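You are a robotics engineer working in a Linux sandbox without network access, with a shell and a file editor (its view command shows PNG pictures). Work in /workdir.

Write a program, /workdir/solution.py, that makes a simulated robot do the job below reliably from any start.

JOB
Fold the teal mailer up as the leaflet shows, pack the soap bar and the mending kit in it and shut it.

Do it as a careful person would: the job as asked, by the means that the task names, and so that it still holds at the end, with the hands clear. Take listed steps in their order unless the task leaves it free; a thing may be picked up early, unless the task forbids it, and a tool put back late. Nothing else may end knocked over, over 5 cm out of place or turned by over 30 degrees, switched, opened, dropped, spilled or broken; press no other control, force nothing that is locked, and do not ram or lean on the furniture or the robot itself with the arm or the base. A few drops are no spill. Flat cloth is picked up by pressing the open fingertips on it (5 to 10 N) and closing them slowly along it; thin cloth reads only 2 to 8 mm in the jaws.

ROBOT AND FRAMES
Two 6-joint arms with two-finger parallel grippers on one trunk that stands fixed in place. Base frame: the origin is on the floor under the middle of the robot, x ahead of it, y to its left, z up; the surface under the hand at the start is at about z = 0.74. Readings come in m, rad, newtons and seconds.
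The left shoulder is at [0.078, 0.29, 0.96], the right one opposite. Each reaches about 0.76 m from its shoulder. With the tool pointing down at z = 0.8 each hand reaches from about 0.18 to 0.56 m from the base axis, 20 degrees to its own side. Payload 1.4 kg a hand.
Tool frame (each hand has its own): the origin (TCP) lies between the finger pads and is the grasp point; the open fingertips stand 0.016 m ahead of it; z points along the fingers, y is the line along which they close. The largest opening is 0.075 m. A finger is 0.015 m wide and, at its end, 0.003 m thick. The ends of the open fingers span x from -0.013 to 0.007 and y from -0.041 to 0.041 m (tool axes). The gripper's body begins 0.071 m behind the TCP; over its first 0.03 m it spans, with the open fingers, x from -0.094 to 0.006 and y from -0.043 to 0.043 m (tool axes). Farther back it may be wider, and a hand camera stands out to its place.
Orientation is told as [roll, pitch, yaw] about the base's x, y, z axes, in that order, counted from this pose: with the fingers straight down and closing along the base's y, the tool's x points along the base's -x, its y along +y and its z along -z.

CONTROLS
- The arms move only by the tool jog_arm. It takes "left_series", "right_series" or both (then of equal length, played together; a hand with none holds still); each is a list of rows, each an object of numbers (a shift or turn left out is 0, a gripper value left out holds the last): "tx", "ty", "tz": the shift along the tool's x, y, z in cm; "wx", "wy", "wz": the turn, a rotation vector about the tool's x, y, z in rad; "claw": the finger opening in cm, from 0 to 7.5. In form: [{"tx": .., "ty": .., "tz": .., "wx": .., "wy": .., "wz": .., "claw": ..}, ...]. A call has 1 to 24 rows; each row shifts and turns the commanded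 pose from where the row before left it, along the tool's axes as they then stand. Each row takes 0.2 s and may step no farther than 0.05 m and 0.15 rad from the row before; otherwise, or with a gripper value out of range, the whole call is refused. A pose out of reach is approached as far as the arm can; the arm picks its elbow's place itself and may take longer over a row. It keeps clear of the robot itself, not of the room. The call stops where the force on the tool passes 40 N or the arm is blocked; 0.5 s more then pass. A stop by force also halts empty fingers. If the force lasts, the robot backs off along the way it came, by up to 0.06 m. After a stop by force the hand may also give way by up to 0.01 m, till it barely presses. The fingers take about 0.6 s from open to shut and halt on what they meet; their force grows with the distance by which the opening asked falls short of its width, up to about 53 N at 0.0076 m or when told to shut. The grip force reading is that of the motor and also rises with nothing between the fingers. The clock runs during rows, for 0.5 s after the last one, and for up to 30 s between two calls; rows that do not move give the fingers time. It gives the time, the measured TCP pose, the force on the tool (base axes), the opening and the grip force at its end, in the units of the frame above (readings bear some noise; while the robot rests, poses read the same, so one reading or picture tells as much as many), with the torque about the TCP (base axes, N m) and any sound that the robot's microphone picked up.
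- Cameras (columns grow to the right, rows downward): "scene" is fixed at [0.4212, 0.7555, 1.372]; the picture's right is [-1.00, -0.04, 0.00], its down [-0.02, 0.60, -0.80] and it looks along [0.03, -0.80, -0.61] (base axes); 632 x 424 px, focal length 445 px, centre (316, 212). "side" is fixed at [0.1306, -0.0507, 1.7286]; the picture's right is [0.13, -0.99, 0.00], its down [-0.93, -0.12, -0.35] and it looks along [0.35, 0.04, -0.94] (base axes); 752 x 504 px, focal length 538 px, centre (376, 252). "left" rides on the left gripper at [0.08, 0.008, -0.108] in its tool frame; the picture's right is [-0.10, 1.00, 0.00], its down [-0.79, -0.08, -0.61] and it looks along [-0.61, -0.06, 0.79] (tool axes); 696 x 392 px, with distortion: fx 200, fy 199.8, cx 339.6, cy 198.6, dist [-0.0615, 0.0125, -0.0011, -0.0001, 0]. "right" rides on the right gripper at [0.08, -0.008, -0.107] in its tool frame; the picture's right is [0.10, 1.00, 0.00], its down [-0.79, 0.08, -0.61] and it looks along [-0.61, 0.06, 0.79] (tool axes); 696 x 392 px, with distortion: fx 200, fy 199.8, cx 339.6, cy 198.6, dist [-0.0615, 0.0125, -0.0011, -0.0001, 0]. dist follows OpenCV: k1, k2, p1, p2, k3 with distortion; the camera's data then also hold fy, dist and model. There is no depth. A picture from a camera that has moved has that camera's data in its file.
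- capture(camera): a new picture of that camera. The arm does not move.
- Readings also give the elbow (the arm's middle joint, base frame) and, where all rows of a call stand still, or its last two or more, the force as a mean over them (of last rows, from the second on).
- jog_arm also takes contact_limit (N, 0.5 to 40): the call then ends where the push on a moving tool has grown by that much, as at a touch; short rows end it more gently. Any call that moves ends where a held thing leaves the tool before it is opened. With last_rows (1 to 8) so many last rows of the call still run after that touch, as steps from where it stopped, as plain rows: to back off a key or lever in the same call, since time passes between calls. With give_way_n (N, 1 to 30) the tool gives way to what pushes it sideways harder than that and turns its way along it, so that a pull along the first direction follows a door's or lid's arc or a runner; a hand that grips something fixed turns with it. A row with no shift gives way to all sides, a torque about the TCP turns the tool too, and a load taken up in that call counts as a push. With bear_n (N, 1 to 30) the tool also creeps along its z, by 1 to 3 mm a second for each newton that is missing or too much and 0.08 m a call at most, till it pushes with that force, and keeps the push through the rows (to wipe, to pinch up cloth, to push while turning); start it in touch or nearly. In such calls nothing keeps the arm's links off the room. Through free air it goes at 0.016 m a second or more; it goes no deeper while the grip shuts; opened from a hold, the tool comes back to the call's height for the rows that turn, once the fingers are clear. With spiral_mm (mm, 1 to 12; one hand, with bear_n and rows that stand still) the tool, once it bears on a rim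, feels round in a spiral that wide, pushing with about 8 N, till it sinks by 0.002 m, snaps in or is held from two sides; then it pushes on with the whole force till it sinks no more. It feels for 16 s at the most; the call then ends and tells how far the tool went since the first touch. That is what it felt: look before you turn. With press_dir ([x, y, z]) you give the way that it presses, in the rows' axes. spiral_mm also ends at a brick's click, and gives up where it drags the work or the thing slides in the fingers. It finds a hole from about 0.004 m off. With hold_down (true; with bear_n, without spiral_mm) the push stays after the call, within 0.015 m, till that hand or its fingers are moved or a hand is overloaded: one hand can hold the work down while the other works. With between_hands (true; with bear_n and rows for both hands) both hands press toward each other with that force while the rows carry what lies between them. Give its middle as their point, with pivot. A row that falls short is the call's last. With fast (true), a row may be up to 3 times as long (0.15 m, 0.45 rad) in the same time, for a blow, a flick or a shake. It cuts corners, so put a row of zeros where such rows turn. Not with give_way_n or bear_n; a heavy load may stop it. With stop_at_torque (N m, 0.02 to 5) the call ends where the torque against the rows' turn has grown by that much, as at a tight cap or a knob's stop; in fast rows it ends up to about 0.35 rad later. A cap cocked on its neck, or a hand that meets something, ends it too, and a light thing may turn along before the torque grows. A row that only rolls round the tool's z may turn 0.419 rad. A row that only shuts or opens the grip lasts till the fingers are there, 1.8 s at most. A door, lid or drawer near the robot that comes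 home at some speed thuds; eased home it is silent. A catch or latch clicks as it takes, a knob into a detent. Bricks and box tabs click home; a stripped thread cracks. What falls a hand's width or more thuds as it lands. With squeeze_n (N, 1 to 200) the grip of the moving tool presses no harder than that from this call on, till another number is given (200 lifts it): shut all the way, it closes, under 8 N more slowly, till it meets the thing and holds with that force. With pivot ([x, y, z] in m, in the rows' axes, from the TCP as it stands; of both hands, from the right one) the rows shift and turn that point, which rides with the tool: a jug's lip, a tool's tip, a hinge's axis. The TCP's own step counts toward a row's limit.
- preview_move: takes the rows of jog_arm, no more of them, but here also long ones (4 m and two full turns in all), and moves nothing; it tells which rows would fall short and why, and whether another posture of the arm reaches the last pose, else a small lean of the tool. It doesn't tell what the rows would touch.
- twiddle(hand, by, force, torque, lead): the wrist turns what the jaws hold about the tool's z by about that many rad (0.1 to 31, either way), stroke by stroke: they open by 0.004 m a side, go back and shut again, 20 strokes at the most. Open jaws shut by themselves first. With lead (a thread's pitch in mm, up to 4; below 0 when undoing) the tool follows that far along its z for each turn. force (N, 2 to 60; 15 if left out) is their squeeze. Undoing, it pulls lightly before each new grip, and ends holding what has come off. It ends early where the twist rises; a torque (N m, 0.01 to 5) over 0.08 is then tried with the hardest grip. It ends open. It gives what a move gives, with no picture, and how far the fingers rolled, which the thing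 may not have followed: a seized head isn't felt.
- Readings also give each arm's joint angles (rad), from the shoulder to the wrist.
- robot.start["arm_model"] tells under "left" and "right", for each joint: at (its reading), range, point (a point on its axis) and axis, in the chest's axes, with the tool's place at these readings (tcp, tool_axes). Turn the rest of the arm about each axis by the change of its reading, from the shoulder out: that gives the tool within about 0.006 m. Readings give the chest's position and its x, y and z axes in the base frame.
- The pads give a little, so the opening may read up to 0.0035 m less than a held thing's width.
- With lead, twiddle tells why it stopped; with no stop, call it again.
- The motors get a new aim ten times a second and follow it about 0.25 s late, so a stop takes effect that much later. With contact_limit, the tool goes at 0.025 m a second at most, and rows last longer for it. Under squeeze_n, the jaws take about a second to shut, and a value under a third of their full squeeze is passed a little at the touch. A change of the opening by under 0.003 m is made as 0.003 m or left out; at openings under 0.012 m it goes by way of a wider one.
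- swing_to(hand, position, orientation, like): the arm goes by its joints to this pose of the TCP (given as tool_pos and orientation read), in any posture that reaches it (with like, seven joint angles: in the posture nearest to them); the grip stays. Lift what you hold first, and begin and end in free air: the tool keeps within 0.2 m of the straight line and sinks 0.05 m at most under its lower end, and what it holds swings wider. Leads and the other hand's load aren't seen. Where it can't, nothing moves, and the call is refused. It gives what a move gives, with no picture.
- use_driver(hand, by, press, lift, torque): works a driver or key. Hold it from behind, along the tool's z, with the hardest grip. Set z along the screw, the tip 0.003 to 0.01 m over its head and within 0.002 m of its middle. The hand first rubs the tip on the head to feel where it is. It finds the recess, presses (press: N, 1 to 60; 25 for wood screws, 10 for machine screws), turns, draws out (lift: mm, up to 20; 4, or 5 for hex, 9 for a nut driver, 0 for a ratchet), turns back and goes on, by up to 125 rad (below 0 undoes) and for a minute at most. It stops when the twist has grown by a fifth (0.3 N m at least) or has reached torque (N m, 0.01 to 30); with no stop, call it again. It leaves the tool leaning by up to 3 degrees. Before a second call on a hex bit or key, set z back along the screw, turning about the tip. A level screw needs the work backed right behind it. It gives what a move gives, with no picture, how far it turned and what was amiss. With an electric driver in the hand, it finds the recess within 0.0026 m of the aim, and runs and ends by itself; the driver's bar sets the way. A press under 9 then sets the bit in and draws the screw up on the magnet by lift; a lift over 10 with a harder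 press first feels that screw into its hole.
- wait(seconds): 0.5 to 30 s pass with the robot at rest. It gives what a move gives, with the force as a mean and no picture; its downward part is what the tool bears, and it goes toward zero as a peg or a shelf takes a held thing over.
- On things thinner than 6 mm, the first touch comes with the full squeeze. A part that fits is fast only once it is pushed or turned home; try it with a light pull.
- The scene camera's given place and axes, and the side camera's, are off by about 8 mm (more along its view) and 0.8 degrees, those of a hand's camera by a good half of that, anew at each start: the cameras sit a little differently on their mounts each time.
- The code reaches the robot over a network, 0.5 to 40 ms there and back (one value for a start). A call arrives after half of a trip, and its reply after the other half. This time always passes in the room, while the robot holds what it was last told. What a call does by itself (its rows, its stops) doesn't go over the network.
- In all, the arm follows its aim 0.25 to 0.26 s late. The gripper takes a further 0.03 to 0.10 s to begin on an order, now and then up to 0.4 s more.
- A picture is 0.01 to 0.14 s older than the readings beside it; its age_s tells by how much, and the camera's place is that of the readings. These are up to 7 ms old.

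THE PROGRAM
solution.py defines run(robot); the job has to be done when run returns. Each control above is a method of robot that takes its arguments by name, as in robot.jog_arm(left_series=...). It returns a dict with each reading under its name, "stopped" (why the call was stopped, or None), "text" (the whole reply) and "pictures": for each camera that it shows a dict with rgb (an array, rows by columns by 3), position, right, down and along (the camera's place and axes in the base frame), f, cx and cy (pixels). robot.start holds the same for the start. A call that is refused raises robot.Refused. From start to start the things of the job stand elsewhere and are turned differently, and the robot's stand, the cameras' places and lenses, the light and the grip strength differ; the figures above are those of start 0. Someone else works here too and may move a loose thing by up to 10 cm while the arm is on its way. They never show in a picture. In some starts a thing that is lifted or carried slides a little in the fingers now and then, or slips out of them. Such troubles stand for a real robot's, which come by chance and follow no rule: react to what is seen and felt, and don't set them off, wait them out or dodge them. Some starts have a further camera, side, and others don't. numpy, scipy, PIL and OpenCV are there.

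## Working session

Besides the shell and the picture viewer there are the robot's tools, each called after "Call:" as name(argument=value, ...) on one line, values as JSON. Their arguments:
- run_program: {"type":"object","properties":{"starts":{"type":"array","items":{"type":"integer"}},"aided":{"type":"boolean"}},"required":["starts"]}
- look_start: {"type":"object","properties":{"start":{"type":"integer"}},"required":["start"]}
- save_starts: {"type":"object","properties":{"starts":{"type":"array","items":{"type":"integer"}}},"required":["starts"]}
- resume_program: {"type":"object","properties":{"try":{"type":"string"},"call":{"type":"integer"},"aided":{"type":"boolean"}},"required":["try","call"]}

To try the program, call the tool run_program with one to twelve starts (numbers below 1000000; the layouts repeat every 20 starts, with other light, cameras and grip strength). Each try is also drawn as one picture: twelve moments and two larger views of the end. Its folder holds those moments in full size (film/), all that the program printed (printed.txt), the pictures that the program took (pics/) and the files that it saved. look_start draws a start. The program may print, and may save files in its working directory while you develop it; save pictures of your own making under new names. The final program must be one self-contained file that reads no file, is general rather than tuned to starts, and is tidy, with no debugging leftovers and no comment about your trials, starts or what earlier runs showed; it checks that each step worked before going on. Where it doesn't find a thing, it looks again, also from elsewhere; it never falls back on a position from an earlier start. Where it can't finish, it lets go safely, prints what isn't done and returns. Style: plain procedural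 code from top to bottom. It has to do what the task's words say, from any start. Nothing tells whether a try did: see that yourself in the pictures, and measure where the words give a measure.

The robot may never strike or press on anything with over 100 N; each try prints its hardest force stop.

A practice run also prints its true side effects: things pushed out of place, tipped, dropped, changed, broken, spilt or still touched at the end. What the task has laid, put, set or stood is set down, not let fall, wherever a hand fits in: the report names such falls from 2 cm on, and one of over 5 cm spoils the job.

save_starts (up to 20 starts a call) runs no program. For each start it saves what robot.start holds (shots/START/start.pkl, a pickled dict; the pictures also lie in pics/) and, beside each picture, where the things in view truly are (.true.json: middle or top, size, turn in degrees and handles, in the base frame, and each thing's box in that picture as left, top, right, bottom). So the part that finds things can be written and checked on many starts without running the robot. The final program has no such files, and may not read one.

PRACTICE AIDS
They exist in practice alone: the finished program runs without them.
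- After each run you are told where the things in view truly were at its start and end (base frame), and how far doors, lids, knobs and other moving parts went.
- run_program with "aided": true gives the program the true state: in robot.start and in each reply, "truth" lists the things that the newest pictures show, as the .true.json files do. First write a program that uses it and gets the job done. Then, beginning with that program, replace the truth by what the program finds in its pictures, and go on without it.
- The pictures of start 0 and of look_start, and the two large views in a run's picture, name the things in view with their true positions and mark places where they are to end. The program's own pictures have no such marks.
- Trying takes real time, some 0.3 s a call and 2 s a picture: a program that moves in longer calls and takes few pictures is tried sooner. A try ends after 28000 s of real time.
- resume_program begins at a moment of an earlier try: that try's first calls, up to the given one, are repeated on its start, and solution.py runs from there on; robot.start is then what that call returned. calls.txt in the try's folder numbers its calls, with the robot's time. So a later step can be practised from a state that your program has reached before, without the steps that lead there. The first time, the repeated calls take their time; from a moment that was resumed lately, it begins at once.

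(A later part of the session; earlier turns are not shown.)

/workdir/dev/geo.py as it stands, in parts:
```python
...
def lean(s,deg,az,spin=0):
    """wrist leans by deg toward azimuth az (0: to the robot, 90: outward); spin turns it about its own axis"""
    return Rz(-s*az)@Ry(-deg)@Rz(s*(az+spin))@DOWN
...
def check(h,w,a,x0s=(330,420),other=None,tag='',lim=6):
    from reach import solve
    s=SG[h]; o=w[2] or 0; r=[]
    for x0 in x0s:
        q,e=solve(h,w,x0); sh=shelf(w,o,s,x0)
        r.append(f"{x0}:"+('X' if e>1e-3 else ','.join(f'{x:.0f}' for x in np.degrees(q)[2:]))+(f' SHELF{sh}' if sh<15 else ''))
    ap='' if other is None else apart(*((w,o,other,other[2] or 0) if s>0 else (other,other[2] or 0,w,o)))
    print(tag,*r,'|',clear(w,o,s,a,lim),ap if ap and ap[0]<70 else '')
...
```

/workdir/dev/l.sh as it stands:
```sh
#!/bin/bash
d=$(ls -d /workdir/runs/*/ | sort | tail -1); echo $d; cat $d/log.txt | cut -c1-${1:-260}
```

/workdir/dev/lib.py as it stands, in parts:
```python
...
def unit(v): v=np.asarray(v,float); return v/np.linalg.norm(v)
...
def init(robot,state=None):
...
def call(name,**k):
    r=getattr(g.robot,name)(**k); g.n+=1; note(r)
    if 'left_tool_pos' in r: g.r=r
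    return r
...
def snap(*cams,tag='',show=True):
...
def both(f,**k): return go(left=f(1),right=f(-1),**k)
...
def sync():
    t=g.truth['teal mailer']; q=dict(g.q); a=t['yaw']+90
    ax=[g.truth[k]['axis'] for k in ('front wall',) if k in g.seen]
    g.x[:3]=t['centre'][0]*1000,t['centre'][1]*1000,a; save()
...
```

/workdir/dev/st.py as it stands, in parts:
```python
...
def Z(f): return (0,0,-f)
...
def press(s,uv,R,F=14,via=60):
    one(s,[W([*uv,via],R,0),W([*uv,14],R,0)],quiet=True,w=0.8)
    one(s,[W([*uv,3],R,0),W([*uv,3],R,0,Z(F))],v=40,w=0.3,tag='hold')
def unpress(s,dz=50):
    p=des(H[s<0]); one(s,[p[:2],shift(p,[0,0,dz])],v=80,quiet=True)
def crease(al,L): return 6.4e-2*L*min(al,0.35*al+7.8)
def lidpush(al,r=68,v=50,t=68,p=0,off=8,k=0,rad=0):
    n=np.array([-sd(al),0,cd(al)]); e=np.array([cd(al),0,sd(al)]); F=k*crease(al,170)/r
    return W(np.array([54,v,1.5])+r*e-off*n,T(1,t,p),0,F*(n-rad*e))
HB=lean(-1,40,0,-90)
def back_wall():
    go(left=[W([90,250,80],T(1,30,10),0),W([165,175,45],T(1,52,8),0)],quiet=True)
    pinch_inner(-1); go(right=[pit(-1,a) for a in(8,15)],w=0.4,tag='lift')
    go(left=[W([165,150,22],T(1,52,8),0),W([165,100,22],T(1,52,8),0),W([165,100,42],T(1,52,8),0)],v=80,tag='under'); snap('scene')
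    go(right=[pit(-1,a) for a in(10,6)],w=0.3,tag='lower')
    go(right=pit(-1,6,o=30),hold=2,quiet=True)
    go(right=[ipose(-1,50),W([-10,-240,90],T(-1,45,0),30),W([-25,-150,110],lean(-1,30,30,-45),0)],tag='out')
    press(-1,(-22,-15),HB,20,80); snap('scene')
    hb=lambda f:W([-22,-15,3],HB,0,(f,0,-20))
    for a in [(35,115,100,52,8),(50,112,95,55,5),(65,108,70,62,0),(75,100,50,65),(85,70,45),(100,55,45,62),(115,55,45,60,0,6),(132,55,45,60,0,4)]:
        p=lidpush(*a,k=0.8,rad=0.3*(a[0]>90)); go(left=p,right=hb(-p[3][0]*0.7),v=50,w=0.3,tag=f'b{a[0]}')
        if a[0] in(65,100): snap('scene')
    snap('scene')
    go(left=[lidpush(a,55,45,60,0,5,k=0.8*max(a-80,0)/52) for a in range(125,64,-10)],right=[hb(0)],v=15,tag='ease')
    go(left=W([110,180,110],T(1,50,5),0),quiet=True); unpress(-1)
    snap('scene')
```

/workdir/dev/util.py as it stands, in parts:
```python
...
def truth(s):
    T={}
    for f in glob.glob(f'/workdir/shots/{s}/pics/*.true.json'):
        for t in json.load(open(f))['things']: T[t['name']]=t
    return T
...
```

```bash
cd /workdir; dev/l.sh 190
```

```text
/workdir/runs/032_start0/
#30 pinch R-1,-194,30 e-1,2,3 F1,1,-1 o2.1 | Lt=12 Li=7 Rt=26 Ri=10 Rfe=1 | b -1,3,1 y0 t0
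#31 lift R-17,-196,56 e-6,0,0 F1,1,0 o2.1 | Lt=12 Li=7 Ro=4 Rt=26 Ri=8 Rfe=1 F~-13 B~14 B+lid~14 | b -6,1,25 y-1 t14
#32 under L159,100,34 e-6,0,-8 F1,0,0 | Lt=12 Lw=3 Ro=5 Rt=27 Ri=8 Rfe=1 F~-13 B+lid~14 | b -6,-0,27 y0 t14
#33 snap scene  Lt=12 Lw=3 Ro=5 Rt=27 Ri=8 Rfe=1 F~-13 B+lid~14 | b -6,-0,27 y0 t14
#34 lower R-5,-196,39 e-2,0,0 F0,1,-1 o2.1 | B=1 Lt=12 Lw=4 Ro=5 Rt=30 Ri=9 Rfe=5 F~-5 B+lid~7 | b 0,-2,25 y0 t10
#36 out R-26,-151,110 e-1,-1,0 F0,0,0 | Lt=12 Li=7 Lw=2 Rt=16 Ri=2 Rfe=2 F~-3 B+lid~6 | b 2,-8,21 y-2 t8
#38 hold R-27,-18,-2 e-5,-3,-5 F1,-1,-21 | F=1 Lt=12 Rt=15 Rfe=1 | b 5,-11,1 y-5 t0
#39 snap scene  F=1 Lt=12 Rt=15 Rfe=1 | b 5,-11,1 y-5 t0
#40 b35 L149,99,62 e-3,-1,1 F-1,1,1 R-25,-19,-3 e-3,-4,-6 F2,-1,-21 | F=1 Lt=12 Li=7 Rt=15 Rfe=1 | b 5,-11,1 y-5 t0
#41 b50 L125,92,85 e-8,-3,3 F0,0,0 R-25,-19,-2 e-3,-4,-5 F2,-1,-22 | F=1 Lt=12 Li=7 Rt=15 Rfe=1 | b 5,-11,1 y-5 t0
#42 b65 L97,67,101 e-10,-3,5 F1,-1,0 R-25,-19,-2 e-3,-4,-5 F2,-1,-22 | F=1 Lt=12 Li=7 Rt=15 Rfe=1 | b 5,-11,1 y-5 t0
#43 snap scene  F=1 Lt=12 Li=7 Rt=15 Rfe=1 | b 5,-11,1 y-5 t0
#44 b75 L75,47,97 e-13,-3,1 F1,0,1 R-25,-19,-3 e-3,-4,-6 F3,-1,-22 | F=1 Lt=12 Li=7 Rt=15 Rfe=1 | b 5,-11,1 y-5 t0
#45 b85 L46,40,68 e-22,-5,-2 F0,1,0 R-25,-19,-2 e-3,-4,-5 F4,-1,-22 | F=1 Lt=12 Li=7 Rt=15 Rfe=1 | b 5,-11,1 y-5 t0
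#46 b100 L13,46,36 e-39,1,-21 F0,0,0 R-24,-20,-2 e-2,-5,-5 F5,-1,-22 | F=1 Lt=12 Li=7 Rt=15 Rfe=1 | b 5,-11,1 y-5 t0
#47 snap scene  F=1 Lt=12 Li=7 Rt=15 Rfe=1 | b 5,-11,1 y-5 t0
#48 b115 L-4,51,26 e-40,6,-28 F0,-1,-1 R-24,-20,-2 e-2,-4,-5 F5,-1,-22 | F=1 Lt=12 Li=7 Rt=15 Ri=2 Rfe=1 | b 5,-11,1 y-5 t0
#49 b132 L-16,56,8 e-36,11,-37 F0,0,0 R-25,-19,-2 e-3,-4,-5 F4,-1,-22 | F=1 Lt=12 Li=7 Rt=15 Ri=2 Rfe=1 | b 5,-11,1 y-5 t0
#50 snap scene  F=1 Lt=12 Li=7 Rt=15 Ri=2 Rfe=1 | b 5,-11,1 y-5 t0
#52 ease L81,44,49 e-1,-1,0 F1,0,0 R-26,-20,-3 e-4,-5,-6 F1,-1,-22 | F=1 Lt=12 Li=7 Rt=15 Rfe=1 | b 5,-11,1 y-5 t0
#55 snap scene  F=1 Lt=12 Li=7 Rt=15 Rfe=1 | b 5,-11,2 y-5 t0
```

View /workdir/v/m0.png

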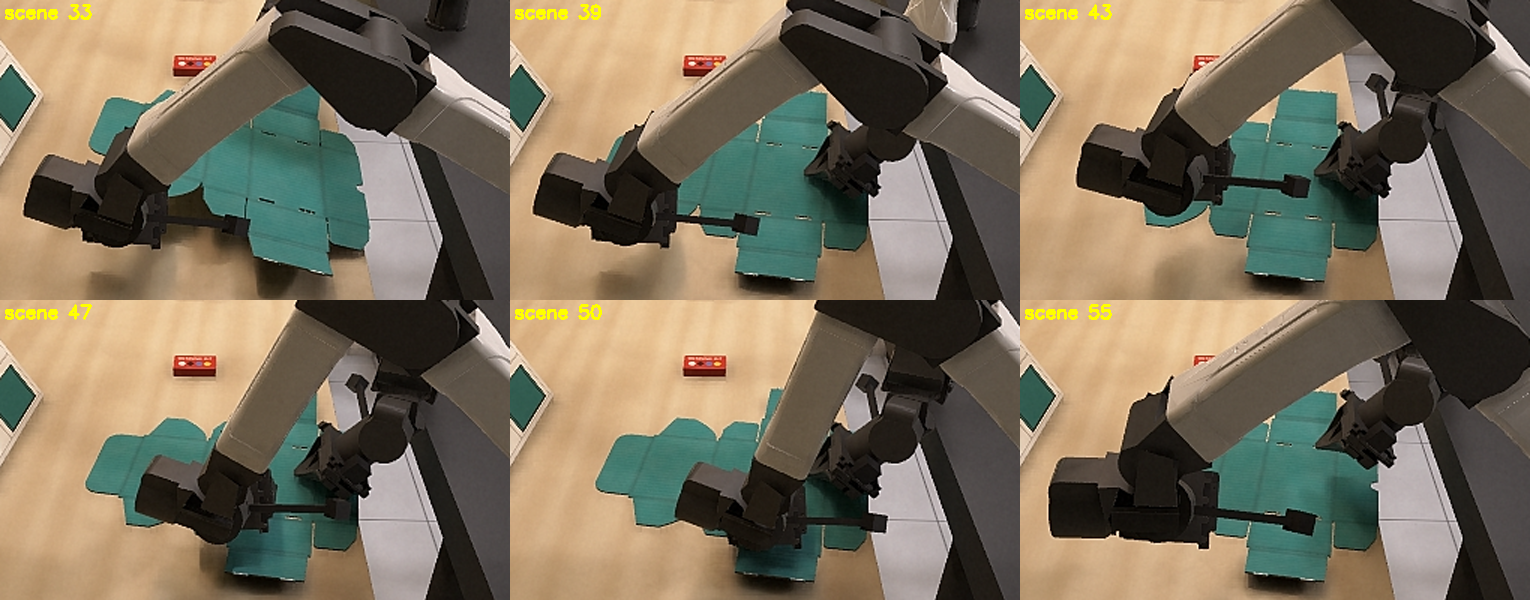

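```bash
cd /workdir; python - <<'E'
s=open('dev/st.py').read()
s=s.replace("for a in(8,15)]","for a in(8,18)]")
s=s.replace("[W([165,150,22],T(1,52,8),0),W([165,100,22],T(1,52,8),0),W([165,100,42],T(1,52,8),0)]","[W([170,140,25],T(1,55,5),0),W([170,100,25],T(1,62,3),0),W([170,55,25],T(1,66,2),0),W([168,55,45],T(1,66,2),0)]")
s=s.replace("[(35,115,100,52,8),(50,112,95,55,5),(65,108,70,62,0),","[(35,115,55,66,2),(50,112,55,66,0),(65,108,55,66,0),")
open('dev/st.py','w').write(s)
E
cd dev; cat > r7.py <<'E'
from st import *
A=dict(Lt=15,Li=5,Rt=15,Ri=5)
for w in [W([170,140,25],T(1,55,5),0),W([170,100,25],T(1,62,3),0),W([170,55,25],T(1,66,2),0),W([168,55,45],T(1,66,2),0)]: check('left',w,A,(330,375))
E
python r7.py
```

```text
 330:79,31,35,9 375:57,42,35,9 |  
 330:77,24,29,15 375:54,37,29,14 |  
 330:78,12,26,25 375:55,26,26,24 |  
 330:80,14,26,26 375:57,28,26,24 |  
```

Call:
resume_program(try="029_start0", call=24, aided=true)

```text
start 0: the program ran to its end; ended at 77 s after 31 calls; force stops 0; side effects: none; picture: runs/033_start0/film.png
truly, at the start (base frame, m): teal mailer middle [0.369, -0.019, 0.741], turned -100.0 degrees; soap bar middle [0.449, 0.33, 0.749], turned 41.0 degrees; teal mailer inside top [0.373, -0.02, 0.743], turned -100.0 degrees; mending kit middle [0.491, -0.334, 0.749], turned -180.0 degrees; teal mailer right outer wall middle [0.347, -0.137, 0.741], turned to -0.0 degrees (shut 90.0, open 0.0); teal mailer right front ear middle [0.266, -0.111, 0.741], turned to -0.0 degrees (shut 90.0, open 0.0); teal mailer right wall top middle [0.341, -0.171, 0.741], turned to 0.0 degrees (shut 90.0, open 0.0); teal mailer right inner wall middle [0.335, -0.205, 0.741], turned to 0.0 degrees (shut 90.0, open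 0.0); teal mailer left front ear middle [0.306, 0.103, 0.741], turned to -0.0 degrees (shut 90.0, open 0.0); teal mailer right back ear middle [0.432, -0.141, 0.741], turned to 0.0 degrees (shut 90.0, open 0.0); teal mailer front wall middle [0.285, -0.004, 0.741], turned to 0.0 degrees (shut 90.0, open 0.0); teal mailer left wall top middle [0.397, 0.133, 0.741], turned to 0.0 degrees (shut 90.0, open 0.0); teal mailer left outer wall middle [0.391, 0.099, 0.741], turned to -0.0 degrees (shut 90.0, open 0.0); teal mailer left inner wall middle [0.403, 0.167, 0.741], turned to 0.0 degrees (shut 90.0, open 0.0); teal mailer back wall middle [0.453, -0.035, 0.741], turned to -0.0 degrees (shut 90.0, open 0.0); teal mailer right lid wing middle [0.518, -0.148, 0.741], turned to 0.0 degrees (shut 90.0, open 0.0)
truly, at the end (base frame, m): teal mailer middle [0.347, -0.01, 0.741], turned -96.0 degrees; soap bar middle [0.449, 0.33, 0.749], turned 41.0 degrees; teal mailer inside top [0.351, -0.011, 0.743], turned -96.0 degrees; mending kit middle [0.491, -0.334, 0.749], turned -180.0 degrees; teal mailer front wall middle [0.262, -0.001, 0.742], turned to 1.3 degrees (shut 90.0, open 0.0); teal mailer back wall middle [0.41, -0.017, 0.772], turned to 72.6 degrees (shut 90.0, open 0.0); teal mailer left lid wing middle [0.439, 0.08, 0.854], turned to 18.9 degrees (shut 90.0, open 0.0); teal mailer lid middle [0.436, -0.02, 0.851], turned to -0.7 degrees (shut 90.0, open 0.0); teal mailer right outer wall middle [0.334, -0.13, 0.742], turned to 0.0 degrees (shut 90.0, open 0.0); teal mailer right front ear middle [0.252, -0.11, 0.743], turned to 1.1 degrees (shut 90.0, open 0.0); teal mailer right back ear middle [0.399, -0.125, 0.77], turned to -1.3 degrees (shut 90.0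, open 0.0); teal mailer left back ear middle [0.421, 0.091, 0.77], turned to -1.3 degrees (shut 90.0, open 0.0); teal mailer left inner wall middle [0.366, 0.176, 0.753], turned to 7.0 degrees (shut 90.0, open 0.0); teal mailer right lid wing middle [0.425, -0.119, 0.852], turned to 0.3 degrees (shut 90.0, open 0.0); teal mailer left front ear middle [0.275, 0.107, 0.742], turned to 0.5 degrees (shut 90.0, open 0.0); teal mailer left outer wall middle [0.359, 0.109, 0.742], turned to 0.0 degrees (shut 90.0, open 0.0)
truly, parts that move: teal mailer right outer wall turns from 90 (shut) to 0 (open) degrees: -0 at the start, -0 to 6.7 on the way, 0 at the end; teal mailer right front ear turns from 90 (shut) to 0 (open) degrees: -0 at the start, -0 to 4.9 on the way, 1.1 at the end; teal mailer right wall top turns from 90 (shut) to 0 (open) degrees: 0 at the start, 0 to 32.7 on the way, 15.4 at the end; teal mailer right inner wall turns from 90 (shut) to 0 (open) degrees: 0 at the start, 0 to 11.2 on the way, 1.8 at the end; teal mailer left front ear turns from 90 (shut) to 0 (open) degrees: -0 at the start, -0 to 0.5 on the way, 0.5 at the end; teal mailer right back ear turns from 90 (shut) to 0 (open) degrees: 0 at the start, -6.3 to 1 on the way, -1.3 at the end; teal mailer front wall turns from 90 (shut) to 0 (open) degrees: 0 at the start, 0 to 5.9 on the way, 1.3 at the end; teal mailer left wall top turns from 90 (shut) to 0 (open) degrees: 0 at the start, 0 to 12.6 on the way, 12.3 at the end
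```

```bash
cd /workdir; dev/l.sh 190
```

```text
/workdir/runs/033_start0/
#30 pinch R-1,-194,30 e-1,2,3 F0,0,-1 o2.1 | Lt=12 Li=7 Rt=26 Ri=10 Rbe=1 | b -0,3,1 y0 t0
#31 lift R-19,-195,61 e-5,1,-1 F1,0,0 o2.1 | Lt=12 Li=7 Ro=4 Rt=26 Ri=8 Rbe=1 F~-16 B~16 B+lid~17 | b -7,-0,30 y0 t17
#32 under L170,62,37 e2,7,-8 F1,-3,0 | Lw=4 Ro=6 Rt=27 Ri=7 Rfe=2 Rbe=1 F~-15 B+lid~16 | b -7,-2,32 y0 t17
#33 snap scene  Lw=4 Ro=6 Rt=27 Ri=7 Rfe=2 Rbe=1 F~-15 B+lid~16 | b -7,-2,32 y0 t17
#34 lower R-6,-196,39 e-3,0,0 F0,0,0 o2.1 | B=2 Lw=4 Ro=7 Rt=33 Ri=11 Rfe=5 Rbe=1 F~-5 B+lid~8 | b -4,-4,38 y1 t15
#36 out R-26,-151,111 e-1,-1,1 F1,0,-2 | B=1 Lw=3 Rt=16 Ri=2 Rfe=2 Rbe=1 F~-6 B+lid~9 | b -6,-4,39 y1 t14
#38 hold R-23,-17,-3 e-1,-2,-6 F0,-1,-21 | F=1 B=20 lid=6 Lw=41 Rt=15 Rfe=1 Rbe=1 B+lid~25 | b -1,-6,1 y-3 t0
#39 snap scene  F=1 B=20 lid=6 Lw=41 Rt=15 Rfe=1 Rbe=1 B+lid~25 | b -1,-6,1 y-3 t0
#40 b35 L156,58,57 e3,3,-4 F-2,0,2 R-22,-18,-3 e0,-3,-6 F0,-1,-21 | F=1 B=30 lid=7 Lw=39 Rt=15 Rfe=1 Rbe=1 B+lid~36 | b -1,-6,1 y-3 t0
#41 b50 L133,60,78 e1,5,-5 F-2,-1,2 R-22,-18,-3 e0,-3,-6 F0,-1,-20 | F=1 B=46 lid=7 Lw=31 Rt=15 Rfe=1 Rbe=1 B+lid~53 | b -1,-6,1 y-3 t0
#42 b65 L108,58,92 e1,3,-4 F-3,0,1 R-22,-18,-2 e0,-3,-5 F1,-1,-21 | F=1 B=63 lid=7 Lw=21 Rt=15 Rfe=1 Rbe=1 B+lid~69 | b -1,-6,1 y-3 t0
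#43 snap scene  F=1 B=63 lid=7 Lw=21 Rt=15 Rfe=1 Rbe=1 B+lid~69 | b -1,-6,1 y-3 t0
#44 b75 L86,53,97 e-2,3,1 F-2,-2,0 R-21,-18,-2 e1,-3,-5 F1,-1,-20 | F=1 B=76 lid=6 Lw=19 Rt=15 Rfe=1 Rbe=1 B+lid~82 | b -1,-6,1 y-3 t0
#45 b85 L55,41,78 e-13,-4,7 F-2,0,-1 R-21,-18,-2 e1,-3,-5 F2,-1,-20 | F=1 B=95 lid=4 Lt=12 Lw=19 Rfe=1 Rbe=1 B+lid~99 | b -1,-6,1 y-3 t0
#46 b100 L21,43,50 e-31,-2,-7 F-1,-1,-3 R-20,-18,-2 e2,-3,-5 F3,-1,-20 | F=1 B=131 Lt=12 Lw=19 Rfe=1 B+lid~132 | b -1,-6,1 y-3 t0
#47 snap scene  F=1 B=131 Lt=12 Lw=19 Rfe=1 B+lid~132 | b -1,-6,1 y-3 t0
#48 b115 L17,44,47 e-20,-1,-7 F-3,0,-4 R-21,-18,-2 e1,-3,-5 F3,-1,-20 | F=1 B=135 lid=-3 Lt=12 Lbe=-1 Lw=19 Rfe=1 Rbe=-1 B+lid~131 | b -1,-6,1 y-3 t0
#49 b132 L14,44,43 e-6,-1,-2 F-4,1,-7 R-21,-18,-2 e1,-3,-5 F2,-1,-20 | F=1 B=138 lid=-7 Lt=12 Lbe=-6 Lw=19 Rfe=1 Rbe=-6 B+lid~131 | b -1,-6,1 y-3 t0
#50 snap scene  F=1 B=138 lid=-7 Lt=12 Lbe=-6 Lw=19 Rfe=1 Rbe=-6 B+lid~131 | b -1,-6,1 y-3 t0
#52 ease L81,43,52 e-1,-2,3 F0,1,-1 R-22,-19,-3 e0,-4,-6 F0,-1,-21 | F=1 B=79 Lt=12 Lbe=-1 Lw=19 Rt=15 Rfe=1 Rbe=-1 B+lid~78 | b -1,-6,1 y-3 t0
#55 snap scene  F=1 B=73 Li=7 Lbe=-1 Lw=19 Rfe=1 Rbe=-1 B+lid~72 | b -1,-6,1 y-3 t0
```

View /workdir/v/m0.png

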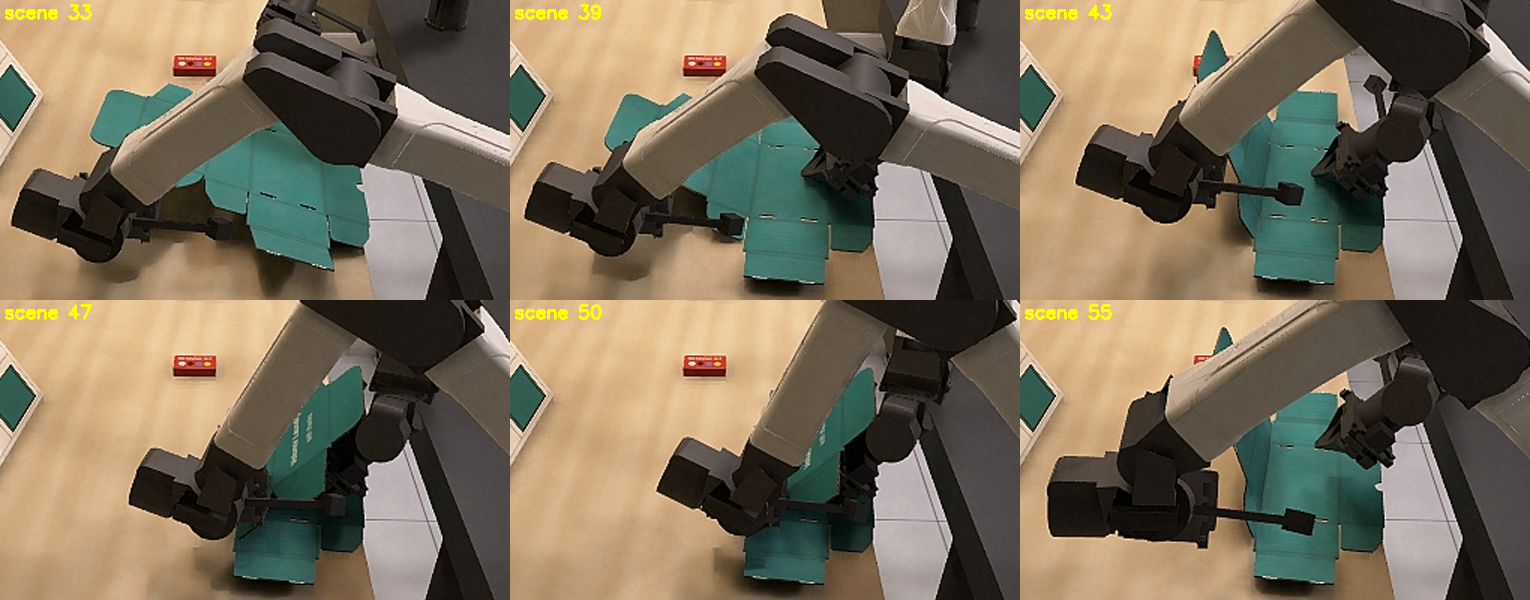

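```bash
cd /workdir; cat > solution.py <<'E'
import sys; sys.path.insert(0,'/workdir/dev')
from st import *
def B(tag):
    snap('scene',show=False); log('   ',tag,g.truth['back wall']['now'],g.truth['lid']['now'],'t',round(g.r['time']))
def run(robot):
    init(robot,('033_start0',55)); sync()
    call('wait',seconds=20); B('waited')
    press(-1,(-22,-15),HB,20,80)
    L=lambda a,k=0.25:lidpush(a,52,45,60,0,6,k=k)
    go(left=[W([110,110,60],T(1,60,0),0),L(60,0)],quiet=True)
    def cyc(top,hold,v=15):
        go(left=[L(a) for a in list(range(75,top,15))+[top]],v=60,w=0.3,tag=f'b{top}'); B('top')
        if hold: call('wait',seconds=hold); B('held')
        go(left=[L(a,0.25*(a>80)) for a in list(range(top,55,-10))],v=v,quiet=True); B('rest')
    cyc(100,0); cyc(130,0,6); cyc(130,25); call('wait',seconds=20); B('waited')
    unpress(-1); go(right=W([-20,-150,90],T(-1,45,0),0),quiet=True); press(-1,(-20,-140),T(-1,50,5))
    cyc(150,0); cyc(170,0); snap('scene')
E
```

```text
(no output)
```

Call:
resume_program(try="033_start0", call=55, aided=true)

```text
start 0: the program ran to its end; ended at 217 s after 39 calls; force stops 0; side effects: mailer right side is still touched; picture: runs/034_start0/film.png
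truly, at the start (base frame, m): teal mailer middle [0.369, -0.019, 0.741], turned -100.0 degrees; soap bar middle [0.449, 0.33, 0.749], turned 41.0 degrees; teal mailer inside top [0.373, -0.02, 0.743], turned -100.0 degrees; mending kit middle [0.491, -0.334, 0.749], turned -180.0 degrees; teal mailer right outer wall middle [0.347, -0.137, 0.741], turned to -0.0 degrees (shut 90.0, open 0.0); teal mailer right front ear middle [0.266, -0.111, 0.741], turned to -0.0 degrees (shut 90.0, open 0.0); teal mailer right wall top middle [0.341, -0.171, 0.741], turned to 0.0 degrees (shut 90.0, open 0.0); teal mailer right inner wall middle [0.335, -0.205, 0.741], turned to 0.0 degrees (shut 90.0, open 0.0); teal mailer left front ear middle [0.306, 0.103, 0.741], turned to -0.0 degrees (shut 90.0, open 0.0); teal mailer right back ear middle [0.432, -0.141, 0.741], turned to 0.0 degrees (shut 90.0, open 0.0); teal mailer front wall middle [0.285, -0.004, 0.741], turned to 0.0 degrees (shut 90.0, open 0.0); teal mailer left wall top middle [0.397, 0.133, 0.741], turned to 0.0 degrees (shut 90.0, open 0.0); teal mailer left outer wall middle [0.391, 0.099, 0.741], turned to -0.0 degrees (shut 90.0, open 0.0); teal mailer left inner wall middle [0.403, 0.167, 0.741], turned to 0.0 degrees (shut 90.0, open 0.0); teal mailer back wall middle [0.453, -0.035, 0.741], turned to -0.0 degrees (shut 90.0, open 0.0); teal mailer right lid wing middle [0.518, -0.148, 0.741], turned to 0.0 degrees (shut 90.0, open 0.0)
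truly, at the end (base frame, m): teal mailer middle [0.338, -0.007, 0.742], turned -92.0 degrees; soap bar middle [0.449, 0.33, 0.749], turned 41.0 degrees; teal mailer inside top [0.342, -0.007, 0.743], turned -92.0 degrees; mending kit middle [0.491, -0.334, 0.749], turned -180.0 degrees; teal mailer right wall top middle [0.331, -0.161, 0.742], turned to 15.3 degrees (shut 90.0, open 0.0); teal mailer right outer wall middle [0.333, -0.127, 0.741], turned to -0.1 degrees (shut 90.0, open 0.0); teal mailer right inner wall middle [0.33, -0.194, 0.752], turned to 1.5 degrees (shut 90.0, open 0.0); teal mailer back wall middle [0.398, -0.009, 0.773], turned to 79.1 degrees (shut 90.0, open 0.0); teal mailer left back ear middle [0.403, 0.099, 0.771], turned to -1.3 degrees (shut 90.0, open 0.0); teal mailer right front ear middle [0.249, -0.112, 0.742], turned to 1.0 degrees (shut 90.0, open 0.0); teal mailer lid middle [0.413, -0.01, 0.855], turned to 0.1 degrees (shut 90.0, open 0.0); teal mailer left lid wing middle [0.41, 0.089, 0.857], turned to 19.1 degrees (shut 90.0, open 0.0); teal mailer right back ear middle [0.393, -0.118, 0.771], turned to -1.3 degrees (shut 90.0, open 0.0); teal mailer left outer wall middle [0.343, 0.113, 0.742], turned to 0.0 degrees (shut 90.0, open 0.0); teal mailer right lid wing middle [0.409, -0.11, 0.855], turned to 0.3 degrees (shut 90.0, open 0.0); teal mailer tuck flap middle [0.429, -0.011, 0.934], turned to -1.2 degrees (shut 90.0, open 0.0)
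truly, parts that move: teal mailer right outer wall turns from 90 (shut) to 0 (open) degrees: -0 at the start, -0.1 to 6.7 on the way, -0.1 at the end; teal mailer right front ear turns from 90 (shut) to 0 (open) degrees: -0 at the start, -0 to 4.9 on the way, 1 at the end; teal mailer right wall top turns from 90 (shut) to 0 (open) degrees: 0 at the start, 0 to 32.7 on the way, 15.3 at the end; teal mailer right inner wall turns from 90 (shut) to 0 (open) degrees: 0 at the start, 0 to 11.2 on the way, 1.5 at the end; teal mailer left front ear turns from 90 (shut) to 0 (open) degrees: -0 at the start, -0 to 0.5 on the way, 0.5 at the end; teal mailer right back ear turns from 90 (shut) to 0 (open) degrees: 0 at the start, -6.3 to 1 on the way, -1.3 at the end; teal mailer front wall turns from 90 (shut) to 0 (open) degrees: 0 at the start, 0 to 5.9 on the way, 1.2 at the end; teal mailer left wall top turns from 90 (shut) to 0 (open) degrees: 0 at the start, 0 to 12.6 on the way, 12.1 at the end
```

```bash
cd /workdir; dev/l.sh 190
```

```text
/workdir/runs/034_start0/
    waited 72.6 -0.7 t 98
#59 hold R-27,-18,-3 e-5,-3,-6 F1,-1,-21 | F=1 B=72 Li=7 Lbe=-1 Lw=19 Rt=15 Rfe=1 Rbe=-1 B+lid~72 | b 0,0,1 y0 t0
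#61 b100 L46,45,49 e-5,0,-4 F-2,1,0 | F=1 B=108 Lt=12 Lw=19 Rt=15 Rfe=1 Rbe=-1 B+lid~108 | b 0,0,1 y0 t0
    top 108.3 -0.1 t 105
    rest 74.6 -0.1 t 109
#65 b130 L25,46,41 e0,1,-4 F-2,0,0 | F=1 B=134 Lt=12 Lw=19 Rfe=1 Rbe=-1 B+lid~133 | b 0,0,1 y0 t0
    top 134.0 -0.9 t 112
    rest 74.6 -0.7 t 125
#71 b130 L26,45,40 e0,0,-5 F-1,0,-1 | F=1 B=134 Lt=12 Lw=19 Rfe=1 Rbe=-1 B+lid~133 | b 0,0,1 y0 t0
    top 134.1 -0.9 t 128
    held 134.3 -0.9 t 153
    rest 75.1 -0.7 t 160
    waited 75.1 -0.7 t 181
#83 hold R-19,-142,0 e1,-2,-3 F0,1,-13 | B=75 tuck=-1 Lt=12 Lw=19 Rt=15 Ri=2 Rfe=1 Rbe=-1 F~1 B+lid~74 | b 0,0,2 y0 t0
#84 b150 L20,43,34 e8,-2,1 F-2,0,-3 | B=138 Lt=12 Lbe=-3 Lw=19 Rt=15 Ri=2 Rfe=1 Rbe=-4 F~1 B+lid~137 | b -4,1,1 y2 t0
    top 137.6 -0.4 t 194
    rest 77.1 -0.3 t 203
#89 b170 L22,40,29 e18,-5,12 F-4,2,-6 | B=139 Lt=12 Lbe=-5 Lw=19 Rt=15 Ri=2 Rfe=1 Rbe=-5 F~1 B+lid~139 | b -6,1,1 y2 t0
    top 138.9 -0.3 t 207
    rest 79.1 0.1 t 217
#94 snap scene  B=79 tuck=-1 Lbe=-1 Lw=19 Rt=15 Ri=2 Rfe=1 Rbe=-1 F~1 B+lid~79 | b -9,2,2 y4 t0
```

```bash
cd /workdir; cat >> dev/st.py <<'E'
def move(x0,y0=0,yaw=0,u=-22,v=68,R=lambda s:T(s,20,22),N=4.5):
    def pose(s,z,F=0): return W([u,s*v,z],R(s),0,Z(F))
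    both(lambda s:[W([u-10,s*(v+30),110],R(s),0),pose(s,25)],quiet=True)
    both(lambda s:[pose(s,3),pose(s,3,N)],v=40,w=0.3,tag='press')
    M=Rz(g.x[2]); d=M.T@[x0-g.x[0],y0-g.x[1],0]; a=yaw-g.x[2]; n=int(abs(a)/10)+1
    def mv(s,z,F,t,mu=0):
        p=pose(s,z,F); R=Rz(a*t); tip=R@at(p)+d*t; dirn=unit(Rz(a*(t+.01))@at(p)+d*(t+.01)-tip)
        return W(tip,R@p[1],0,np.array(Z(F))+dirn*F*mu)
    both(lambda s:[mv(s,3,N,i/n,0.6) for i in range(n+1)],v=60,w=0.3,tag='drag')
    both(lambda s:[mv(s,3,2,1),mv(s,3,0,1),mv(s,40,0,1)],v=60,quiet=True)
    snap('scene',show=False); sync(); log(g.x[:3])
HF=W([12,-55,3],T(-1,32,18),0)
def fedge(u,z,F=(0,0),o=40,t=10): return W([u,40,z],lean(1,t,0,-90),o,(F[0],0,F[1]),(0,o/2,16))
def farc(a,N,r=61): return fedge(-54-r*cd(a),r*sd(a),(N*cd(a),-N*sd(a)))
def fpush(al,r=48,k=0.25,off=5,t=38):
    n=np.array([sd(al),0,cd(al)]); e=np.array([-cd(al),0,sd(al)])
    return W(np.array([-54,40,1.5])+r*e-off*n,lean(1,t,15,-90),0,k*crease(al,170)/r*n)
def front_wall():
    go(left=[W([-60,70,70],lean(1,15,20,-60),20),fedge(-127,40)],quiet=True)
    press(-1,at(HF)[:2],HF[1],18)
    go(left=fedge(-127,12),v=60,quiet=True)
    go(left=[fedge(-127,0),fedge(-127,0,(0,-4))],v=40,w=0.3,tag='down')
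    go(left=[fedge(-115,0,(6,-3)),fedge(-115,0,(5,-2))],v=40,w=0.3,tag='in'); snap('scene','left')
    go(left=[fedge(-114,12,(5,0))]+[farc(a,5) for a in(25,40,55,62)],v=60,tag='bend'); snap('scene')
    go(left=[farc(45,4),farc(32,2),farc(28,0,80)],v=60,tag='back')
    go(left=[W([-135,40,25],lean(1,38,15,-90),0),W([-125,40,8],lean(1,38,15,-90),0),fpush(15,k=0)],v=80,tag='under'); snap('scene')
    go(left=[fpush(a) for a in(35,55,75,90,105)],v=60,w=0.3,tag='sweep'); snap('scene')
    go(left=[fpush(a,k=0) for a in(90,75,60)],v=25,tag='ease')
    go(left=W([-120,60,80],lean(1,30,15,-90),0),quiet=True); snap('scene')
E
cd dev; cat > r7.py <<'E'
from st import *
A=dict(Lt=15,Li=5,Rt=15,Ri=5,B=75,Lw=19)
X=(400,430)
for s in (1,-1): check(H[s<0],W([-22,s*68,3],T(s,20,22),0),A,(330,425),tag='mv')
for a in (0,30,60,105): check('right',HF,dict(A,F=a),X,tag=f'hold{a}')
print(at(fedge(-127,0),(0,20,16)),at(fedge(-127,0),(0,-20,16)))
for a in (0,30,62): check('left',farc(a,0),dict(A,F=a),X,HF,tag=f'arc{a}')
for a in (15,55,105): check('left',fpush(a),dict(A,F=max(a,25)),X,HF,tag=f'push{a}')
check('left',W([-135,40,25],lean(1,38,15,-90),0),A,X)
E
python r7.py
```

```text
mv 330:143,-15,89,42 SHELF2 425:122,-4,84,34 | f/base -2 
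mv 330:143,-15,89,42 SHELF2 425:122,-4,84,34 | f/base -2 
hold0 400:120,-9,70,34 430:112,-4,69,33 | f/base -2, g/Rw -0, body/Rw 3 
hold30 400:120,-9,70,34 430:112,-4,69,33 | f/base -2, g/Rw -0, body/Rw 3 
hold60 400:120,-9,70,34 430:112,-4,69,33 | f/base -2, g/Rw -0, body/Rw 3 
hold105 400:120,-9,70,34 430:112,-4,69,33 | f/base -2, g/Rw -0, body/Rw 3 
[-127.   40.    0.] [-166.4   40.    -6.9]
arc0 400:116,24,99,-30 430:111,25,98,-34 | f/F -2 (40, 'body/cam')
arc30 400:113,30,99,-31 430:109,31,98,-35 | f/F -1 (50, 'g-1/cam')
arc62 400:108,36,98,-35 430:103,37,98,-38 | f/F -1 (45, 'body/body')
push15 400:136,-13,118,-32 SHELF14 430:133,-14,116,-37 | f/F -4, g/F 4 (60, 'g-1/cam')
push55 400:134,-6,117,-34 430:131,-7,115,-39 | f/F -2 (66, 'g-1/cam')
push105 400:129,-5,114,-40 430:125,-5,112,-44 | f/F 1 (60, 'g1/body')
 400:138,-6,121,-26 SHELF1 430:136,-9,118,-31 |  
```

```bash
cd /workdir; sed -i 's/(F\[0\],0,F\[1\]),(0,o\/2,16))/(F[0],0,F[1]),(0,-o\/2,16))/; s/HF=W(\[12,-55,3\],T(-1,32,18),0)/HF=W([5,-55,3],T(-1,35,20),0)/' dev/st.py; cat > solution.py <<'E'
import sys; sys.path.insert(0,'/workdir/dev')
from st import *
def run(robot):
    init(robot,('033_start0',55)); sync()
    go(left=W([20,170,130],T(1,30,15),0),right=W([-30,-100,110],T(-1,20,22),0),quiet=True)
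    move(445); front_wall()
E
```

```text
(no output)
```

Call:
resume_program(try="033_start0", call=55, aided=true)

```text
start 0: the program ran to its end; ended at 85 s after 3 calls; force stops 0; side effects: mailer is still touched; picture: runs/035_start0/film.png
truly, at the start (base frame, m): teal mailer middle [0.369, -0.019, 0.741], turned -100.0 degrees; soap bar middle [0.449, 0.33, 0.749], turned 41.0 degrees; teal mailer inside top [0.373, -0.02, 0.743], turned -100.0 degrees; mending kit middle [0.491, -0.334, 0.749], turned -180.0 degrees; teal mailer right outer wall middle [0.347, -0.137, 0.741], turned to -0.0 degrees (shut 90.0, open 0.0); teal mailer right front ear middle [0.266, -0.111, 0.741], turned to -0.0 degrees (shut 90.0, open 0.0); teal mailer right wall top middle [0.341, -0.171, 0.741], turned to 0.0 degrees (shut 90.0, open 0.0); teal mailer right inner wall middle [0.335, -0.205, 0.741], turned to 0.0 degrees (shut 90.0, open 0.0); teal mailer left front ear middle [0.306, 0.103, 0.741], turned to -0.0 degrees (shut 90.0, open 0.0); teal mailer right back ear middle [0.432, -0.141, 0.741], turned to 0.0 degrees (shut 90.0, open 0.0); teal mailer front wall middle [0.285, -0.004, 0.741], turned to 0.0 degrees (shut 90.0, open 0.0); teal mailer left wall top middle [0.397, 0.133, 0.741], turned to 0.0 degrees (shut 90.0, open 0.0); teal mailer left outer wall middle [0.391, 0.099, 0.741], turned to -0.0 degrees (shut 90.0, open 0.0); teal mailer left inner wall middle [0.403, 0.167, 0.741], turned to 0.0 degrees (shut 90.0, open 0.0); teal mailer back wall middle [0.453, -0.035, 0.741], turned to -0.0 degrees (shut 90.0, open 0.0); teal mailer right lid wing middle [0.518, -0.148, 0.741], turned to 0.0 degrees (shut 90.0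, open 0.0)
truly, at the end (base frame, m): teal mailer middle [0.347, -0.01, 0.741], turned -96.0 degrees; soap bar middle [0.449, 0.33, 0.749], turned 41.0 degrees; teal mailer inside top [0.351, -0.011, 0.743], turned -96.0 degrees; mending kit middle [0.491, -0.334, 0.749], turned -180.0 degrees; teal mailer right outer wall middle [0.334, -0.13, 0.742], turned to 0.0 degrees (shut 90.0, open 0.0); teal mailer left outer wall middle [0.359, 0.109, 0.741], turned to 0.0 degrees (shut 90.0, open 0.0); teal mailer right front ear middle [0.252, -0.11, 0.743], turned to 1.1 degrees (shut 90.0, open 0.0); teal mailer left front ear middle [0.275, 0.107, 0.742], turned to 0.5 degrees (shut 90.0, open 0.0); teal mailer right wall top middle [0.331, -0.164, 0.742], turned to 15.4 degrees (shut 90.0, open 0.0); teal mailer left wall top middle [0.363, 0.144, 0.742], turned to 12.3 degrees (shut 90.0, open 0.0); teal mailer front wall middle [0.262, -0.001, 0.742], turned to 1.3 degrees (shut 90.0, open 0.0); teal mailer right back ear middle [0.399, -0.125, 0.77], turned to -1.3 degrees (shut 90.0, open 0.0); teal mailer left back ear middle [0.422, 0.091, 0.77], turned to -1.3 degrees (shut 90.0, open 0.0); teal mailer right inner wall middle [0.327, -0.197, 0.752], turned to 1.7 degrees (shut 90.0, open 0.0); teal mailer left inner wall middle [0.367, 0.176, 0.753], turned to 7.0 degrees (shut 90.0, open 0.0); teal mailer back wall middle [0.41, -0.017, 0.772], turned to 72.5 degrees (shut 90.0, open 0.0)
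truly, parts that move: teal mailer right outer wall turns from 90 (shut) to 0 (open) degrees: -0 at the start, -0 to -0 on the way, 0 at the end; teal mailer right front ear turns from 90 (shut) to 0 (open) degrees: -0 at the start, -0 to 1.1 on the way, 1.1 at the end; teal mailer right wall top turns from 90 (shut) to 0 (open) degrees: 0 at the start, 0 to 15.4 on the way, 15.4 at the end; teal mailer right inner wall turns from 90 (shut) to 0 (open) degrees: 0 at the start, 0 to 1.7 on the way, 1.7 at the end; teal mailer left front ear turns from 90 (shut) to 0 (open) degrees: -0 at the start, -0 to 0.5 on the way, 0.5 at the end; teal mailer right back ear turns from 90 (shut) to 0 (open) degrees: 0 at the start, -1.3 to 0 on the way, -1.3 at the end; teal mailer front wall turns from 90 (shut) to 0 (open) degrees: 0 at the start, 0 to 1.3 on the way, 1.3 at the end; teal mailer left wall top turns from 90 (shut) to 0 (open) degrees: 0 at the start, 0 to 12.3 on the way, 12.3 at the end
```

```bash
cd /workdir; dev/l.sh 190
```

```text
/workdir/runs/035_start0/
#58 press L-24,69,6 e-2,1,3 F0,0,-5 R-25,-71,4 e-3,-3,1 F1,1,-6 | F=1 B=72 Lt=12 Li=7 Lbe=-1 Rt=15 Ri=2 Rfe=1 Rbe=-1 | b 0,0,1 y0 t0 right hand out of reach, approached as far as the arm can
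right hand out of reach, approached as far as the arm can: row 4 (row 4: the arm would meet the robot's body; short by 0.011 m and 0.035 rad)
```

View /workdir/v/m0.png

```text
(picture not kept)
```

```bash
cd /workdir; sed -i 's/R=lambda s:T(s,20,22),N=4.5/R=lambda s:T(s,20,6),N=4.5/; s/def move(x0,y0=0,yaw=0,u=-22/def move(x0,y0=0,yaw=0,u=-28/' dev/st.py; sed -i 's/T(-1,20,22)/T(-1,20,10)/' solution.py
```

```text
(no output)
```

Call:
resume_program(try="033_start0", call=55, aided=true)

```text
start 0: the program ran to its end; ended at 115 s after 24 calls; force stops 0; side effects: mailer is still touched; picture: runs/036_start0/film.png
truly, at the start (base frame, m): teal mailer middle [0.369, -0.019, 0.741], turned -100.0 degrees; soap bar middle [0.449, 0.33, 0.749], turned 41.0 degrees; teal mailer inside top [0.373, -0.02, 0.743], turned -100.0 degrees; mending kit middle [0.491, -0.334, 0.749], turned -180.0 degrees; teal mailer right outer wall middle [0.347, -0.137, 0.741], turned to -0.0 degrees (shut 90.0, open 0.0); teal mailer right front ear middle [0.266, -0.111, 0.741], turned to -0.0 degrees (shut 90.0, open 0.0); teal mailer right wall top middle [0.341, -0.171, 0.741], turned to 0.0 degrees (shut 90.0, open 0.0); teal mailer right inner wall middle [0.335, -0.205, 0.741], turned to 0.0 degrees (shut 90.0, open 0.0); teal mailer left front ear middle [0.306, 0.103, 0.741], turned to -0.0 degrees (shut 90.0, open 0.0); teal mailer right back ear middle [0.432, -0.141, 0.741], turned to 0.0 degrees (shut 90.0, open 0.0); teal mailer front wall middle [0.285, -0.004, 0.741], turned to 0.0 degrees (shut 90.0, open 0.0); teal mailer left wall top middle [0.397, 0.133, 0.741], turned to 0.0 degrees (shut 90.0, open 0.0); teal mailer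 left outer wall middle [0.391, 0.099, 0.741], turned to -0.0 degrees (shut 90.0, open 0.0); teal mailer left inner wall middle [0.403, 0.167, 0.741], turned to 0.0 degrees (shut 90.0, open 0.0); teal mailer back wall middle [0.453, -0.035, 0.741], turned to -0.0 degrees (shut 90.0, open 0.0); teal mailer right lid wing middle [0.518, -0.148, 0.741], turned to 0.0 degrees (shut 90.0, open 0.0)
truly, at the end (base frame, m): teal mailer middle [0.441, -0.002, 0.741], turned -95.0 degrees; soap bar middle [0.449, 0.33, 0.749], turned 41.0 degrees; teal mailer inside top [0.445, -0.003, 0.743], turned -95.0 degrees; mending kit middle [0.491, -0.334, 0.749], turned -180.0 degrees; teal mailer right outer wall middle [0.431, -0.122, 0.742], turned to 0.0 degrees (shut 90.0, open 0.0); teal mailer right back ear middle [0.499, -0.116, 0.768], turned to -1.3 degrees (shut 90.0, open 0.0); teal mailer right wall top middle [0.428, -0.157, 0.742], turned to 14.8 degrees (shut 90.0, open 0.0); teal mailer right front ear middle [0.348, -0.104, 0.742], turned to 1.1 degrees (shut 90.0, open 0.0); teal mailer back wall middle [0.508, -0.008, 0.77], turned to 64.8 degrees (shut 90.0, open 0.0); teal mailer front wall middle [0.356, 0.005, 0.741], turned to 0.0 degrees (shut 90.0, open 0.0); teal mailer left front ear middle [0.366, 0.113, 0.742], turned to 0.5 degrees (shut 90.0, open 0.0); teal mailer right inner wall middle [0.425, -0.189, 0.752], turned to 1.4 degrees (shut 90.0, open 0.0); teal mailer right lid wing middle [0.536, -0.111, 0.846], turned to 0.3 degrees (shut 90.0, open 0.0); teal mailer lid middle [0.544, -0.011, 0.846], turned to -0.2 degrees (shut 90.0, open 0.0); teal mailer left outer wall middle [0.451, 0.117, 0.742], turned to 0.1 degrees (shut 90.0, open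 0.0); teal mailer left wall top middle [0.454, 0.152, 0.742], turned to 12.0 degrees (shut 90.0, open 0.0)
truly, parts that move: teal mailer right outer wall turns from 90 (shut) to 0 (open) degrees: -0 at the start, -0 to 0.1 on the way, 0 at the end; teal mailer right front ear turns from 90 (shut) to 0 (open) degrees: -0 at the start, -0 to 1.1 on the way, 1.1 at the end; teal mailer right wall top turns from 90 (shut) to 0 (open) degrees: 0 at the start, 0 to 15.4 on the way, 14.8 at the end; teal mailer right inner wall turns from 90 (shut) to 0 (open) degrees: 0 at the start, 0 to 1.7 on the way, 1.4 at the end; teal mailer left front ear turns from 90 (shut) to 0 (open) degrees: -0 at the start, -0 to 0.5 on the way, 0.5 at the end; teal mailer right back ear turns from 90 (shut) to 0 (open) degrees: 0 at the start, -1.3 to 0 on the way, -1.3 at the end; teal mailer front wall turns from 90 (shut) to 0 (open) degrees: 0 at the start, 0 to 1.3 on the way, 0 at the end; teal mailer left wall top turns from 90 (shut) to 0 (open) degrees: 0 at the start, 0 to 12.3 on the way, 12 at the end
```

```bash
cd /workdir; dev/l.sh 190
```

```text
/workdir/runs/036_start0/
#58 press L-30,69,4 e-2,1,1 F0,0,-4 R-31,-71,2 e-3,-3,-1 F0,0,-3 | F=1 B=72 Lt=12 Li=7 Lbe=-1 Rt=15 Ri=2 Rfe=1 Rbe=-1 | b 0,0,1 y0 t0
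#59 drag L63,87,4 e1,2,1 F3,-1,-6 R74,-55,3 e-1,-4,0 F3,2,-6 | B=65 Lt=12 Li=7 Lbe=-1 Rt=15 Ri=1 Rfe=1 Rbe=-1 | b 89,16,1 y3 t0
[437.  -3.  -3.]
#64 hold R-3,-59,-1 e-8,-4,-4 F0,0,-17 | B=65 Lt=12 Rt=15 Ri=1 Rfe=1 Rbe=-1 B+lid~64 | b 1,0,1 y0 t0
#66 down L-109,42,6 e-2,2,2 F0,0,-4 o39.6 | B=65 Lt=12 Rt=15 Ri=1 Rfe=1 Rbe=-1 B+lid~64 | b 1,0,1 y0 t0
#67 in L-93,40,7 e2,0,3 F6,0,-4 o40.0 | B=65 Lt=12 Rt=15 Ri=1 Rfe=1 Rbe=-1 B+lid~64 | b 1,0,1 y0 t0
#69 snap scene left  B=65 Lt=12 Rt=15 Ri=1 Rfe=1 Rbe=-1 B+lid~64 | b 1,0,1 y0 t0
#70 bend L-54,38,49 e9,-2,-8 F0,0,0 o39.6 | B=65 Lt=12 Lbe=-1 Rt=15 Ri=1 Rfe=1 Rbe=-1 B+lid~64 | b 4,1,1 y-2 t0
#71 snap scene  B=65 Lt=12 Lbe=-1 Rt=15 Ri=1 Rfe=1 Rbe=-1 B+lid~64 | b 4,1,1 y-2 t0
#72 back L-102,40,40 e3,0,-1 F-1,0,0 o39.6 | B=65 Lt=12 Rt=15 Ri=1 Rfe=1 Rbe=-1 B+lid~64 | b 4,1,1 y-2 t0
#73 under L-111,42,6 e-10,2,-3 F6,0,-6 | B=65 Lt=12 Rt=15 Ri=1 Rfe=1 Rbe=-1 B+lid~64 | b 4,1,1 y-2 t0
#74 snap scene  B=65 Lt=12 Rt=15 Ri=1 Rfe=1 Rbe=-1 B+lid~64 | b 4,1,1 y-2 t0
#75 sweep L-37,38,55 e9,-2,5 F0,0,0 | B=65 Lt=12 Lbe=-1 Rt=15 Ri=1 Rfe=1 Rbe=-1 B+lid~64 | b 4,1,1 y-2 t0
#76 snap scene  B=65 Lt=12 Lbe=-1 Rt=15 Ri=1 Rfe=1 Rbe=-1 B+lid~64 | b 4,1,1 y-2 t0
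#77 ease L-83,40,40 e0,0,-1 F0,0,0 | B=65 Lt=12 Rt=15 Ri=1 Rfe=1 Rbe=-1 B+lid~64 | b 4,1,1 y-2 t0
#79 snap scene  B=65 Lt=12 Rt=15 Ri=1 Rfe=1 Rbe=-1 B+lid~64 | b 4,1,1 y-2 t0
```

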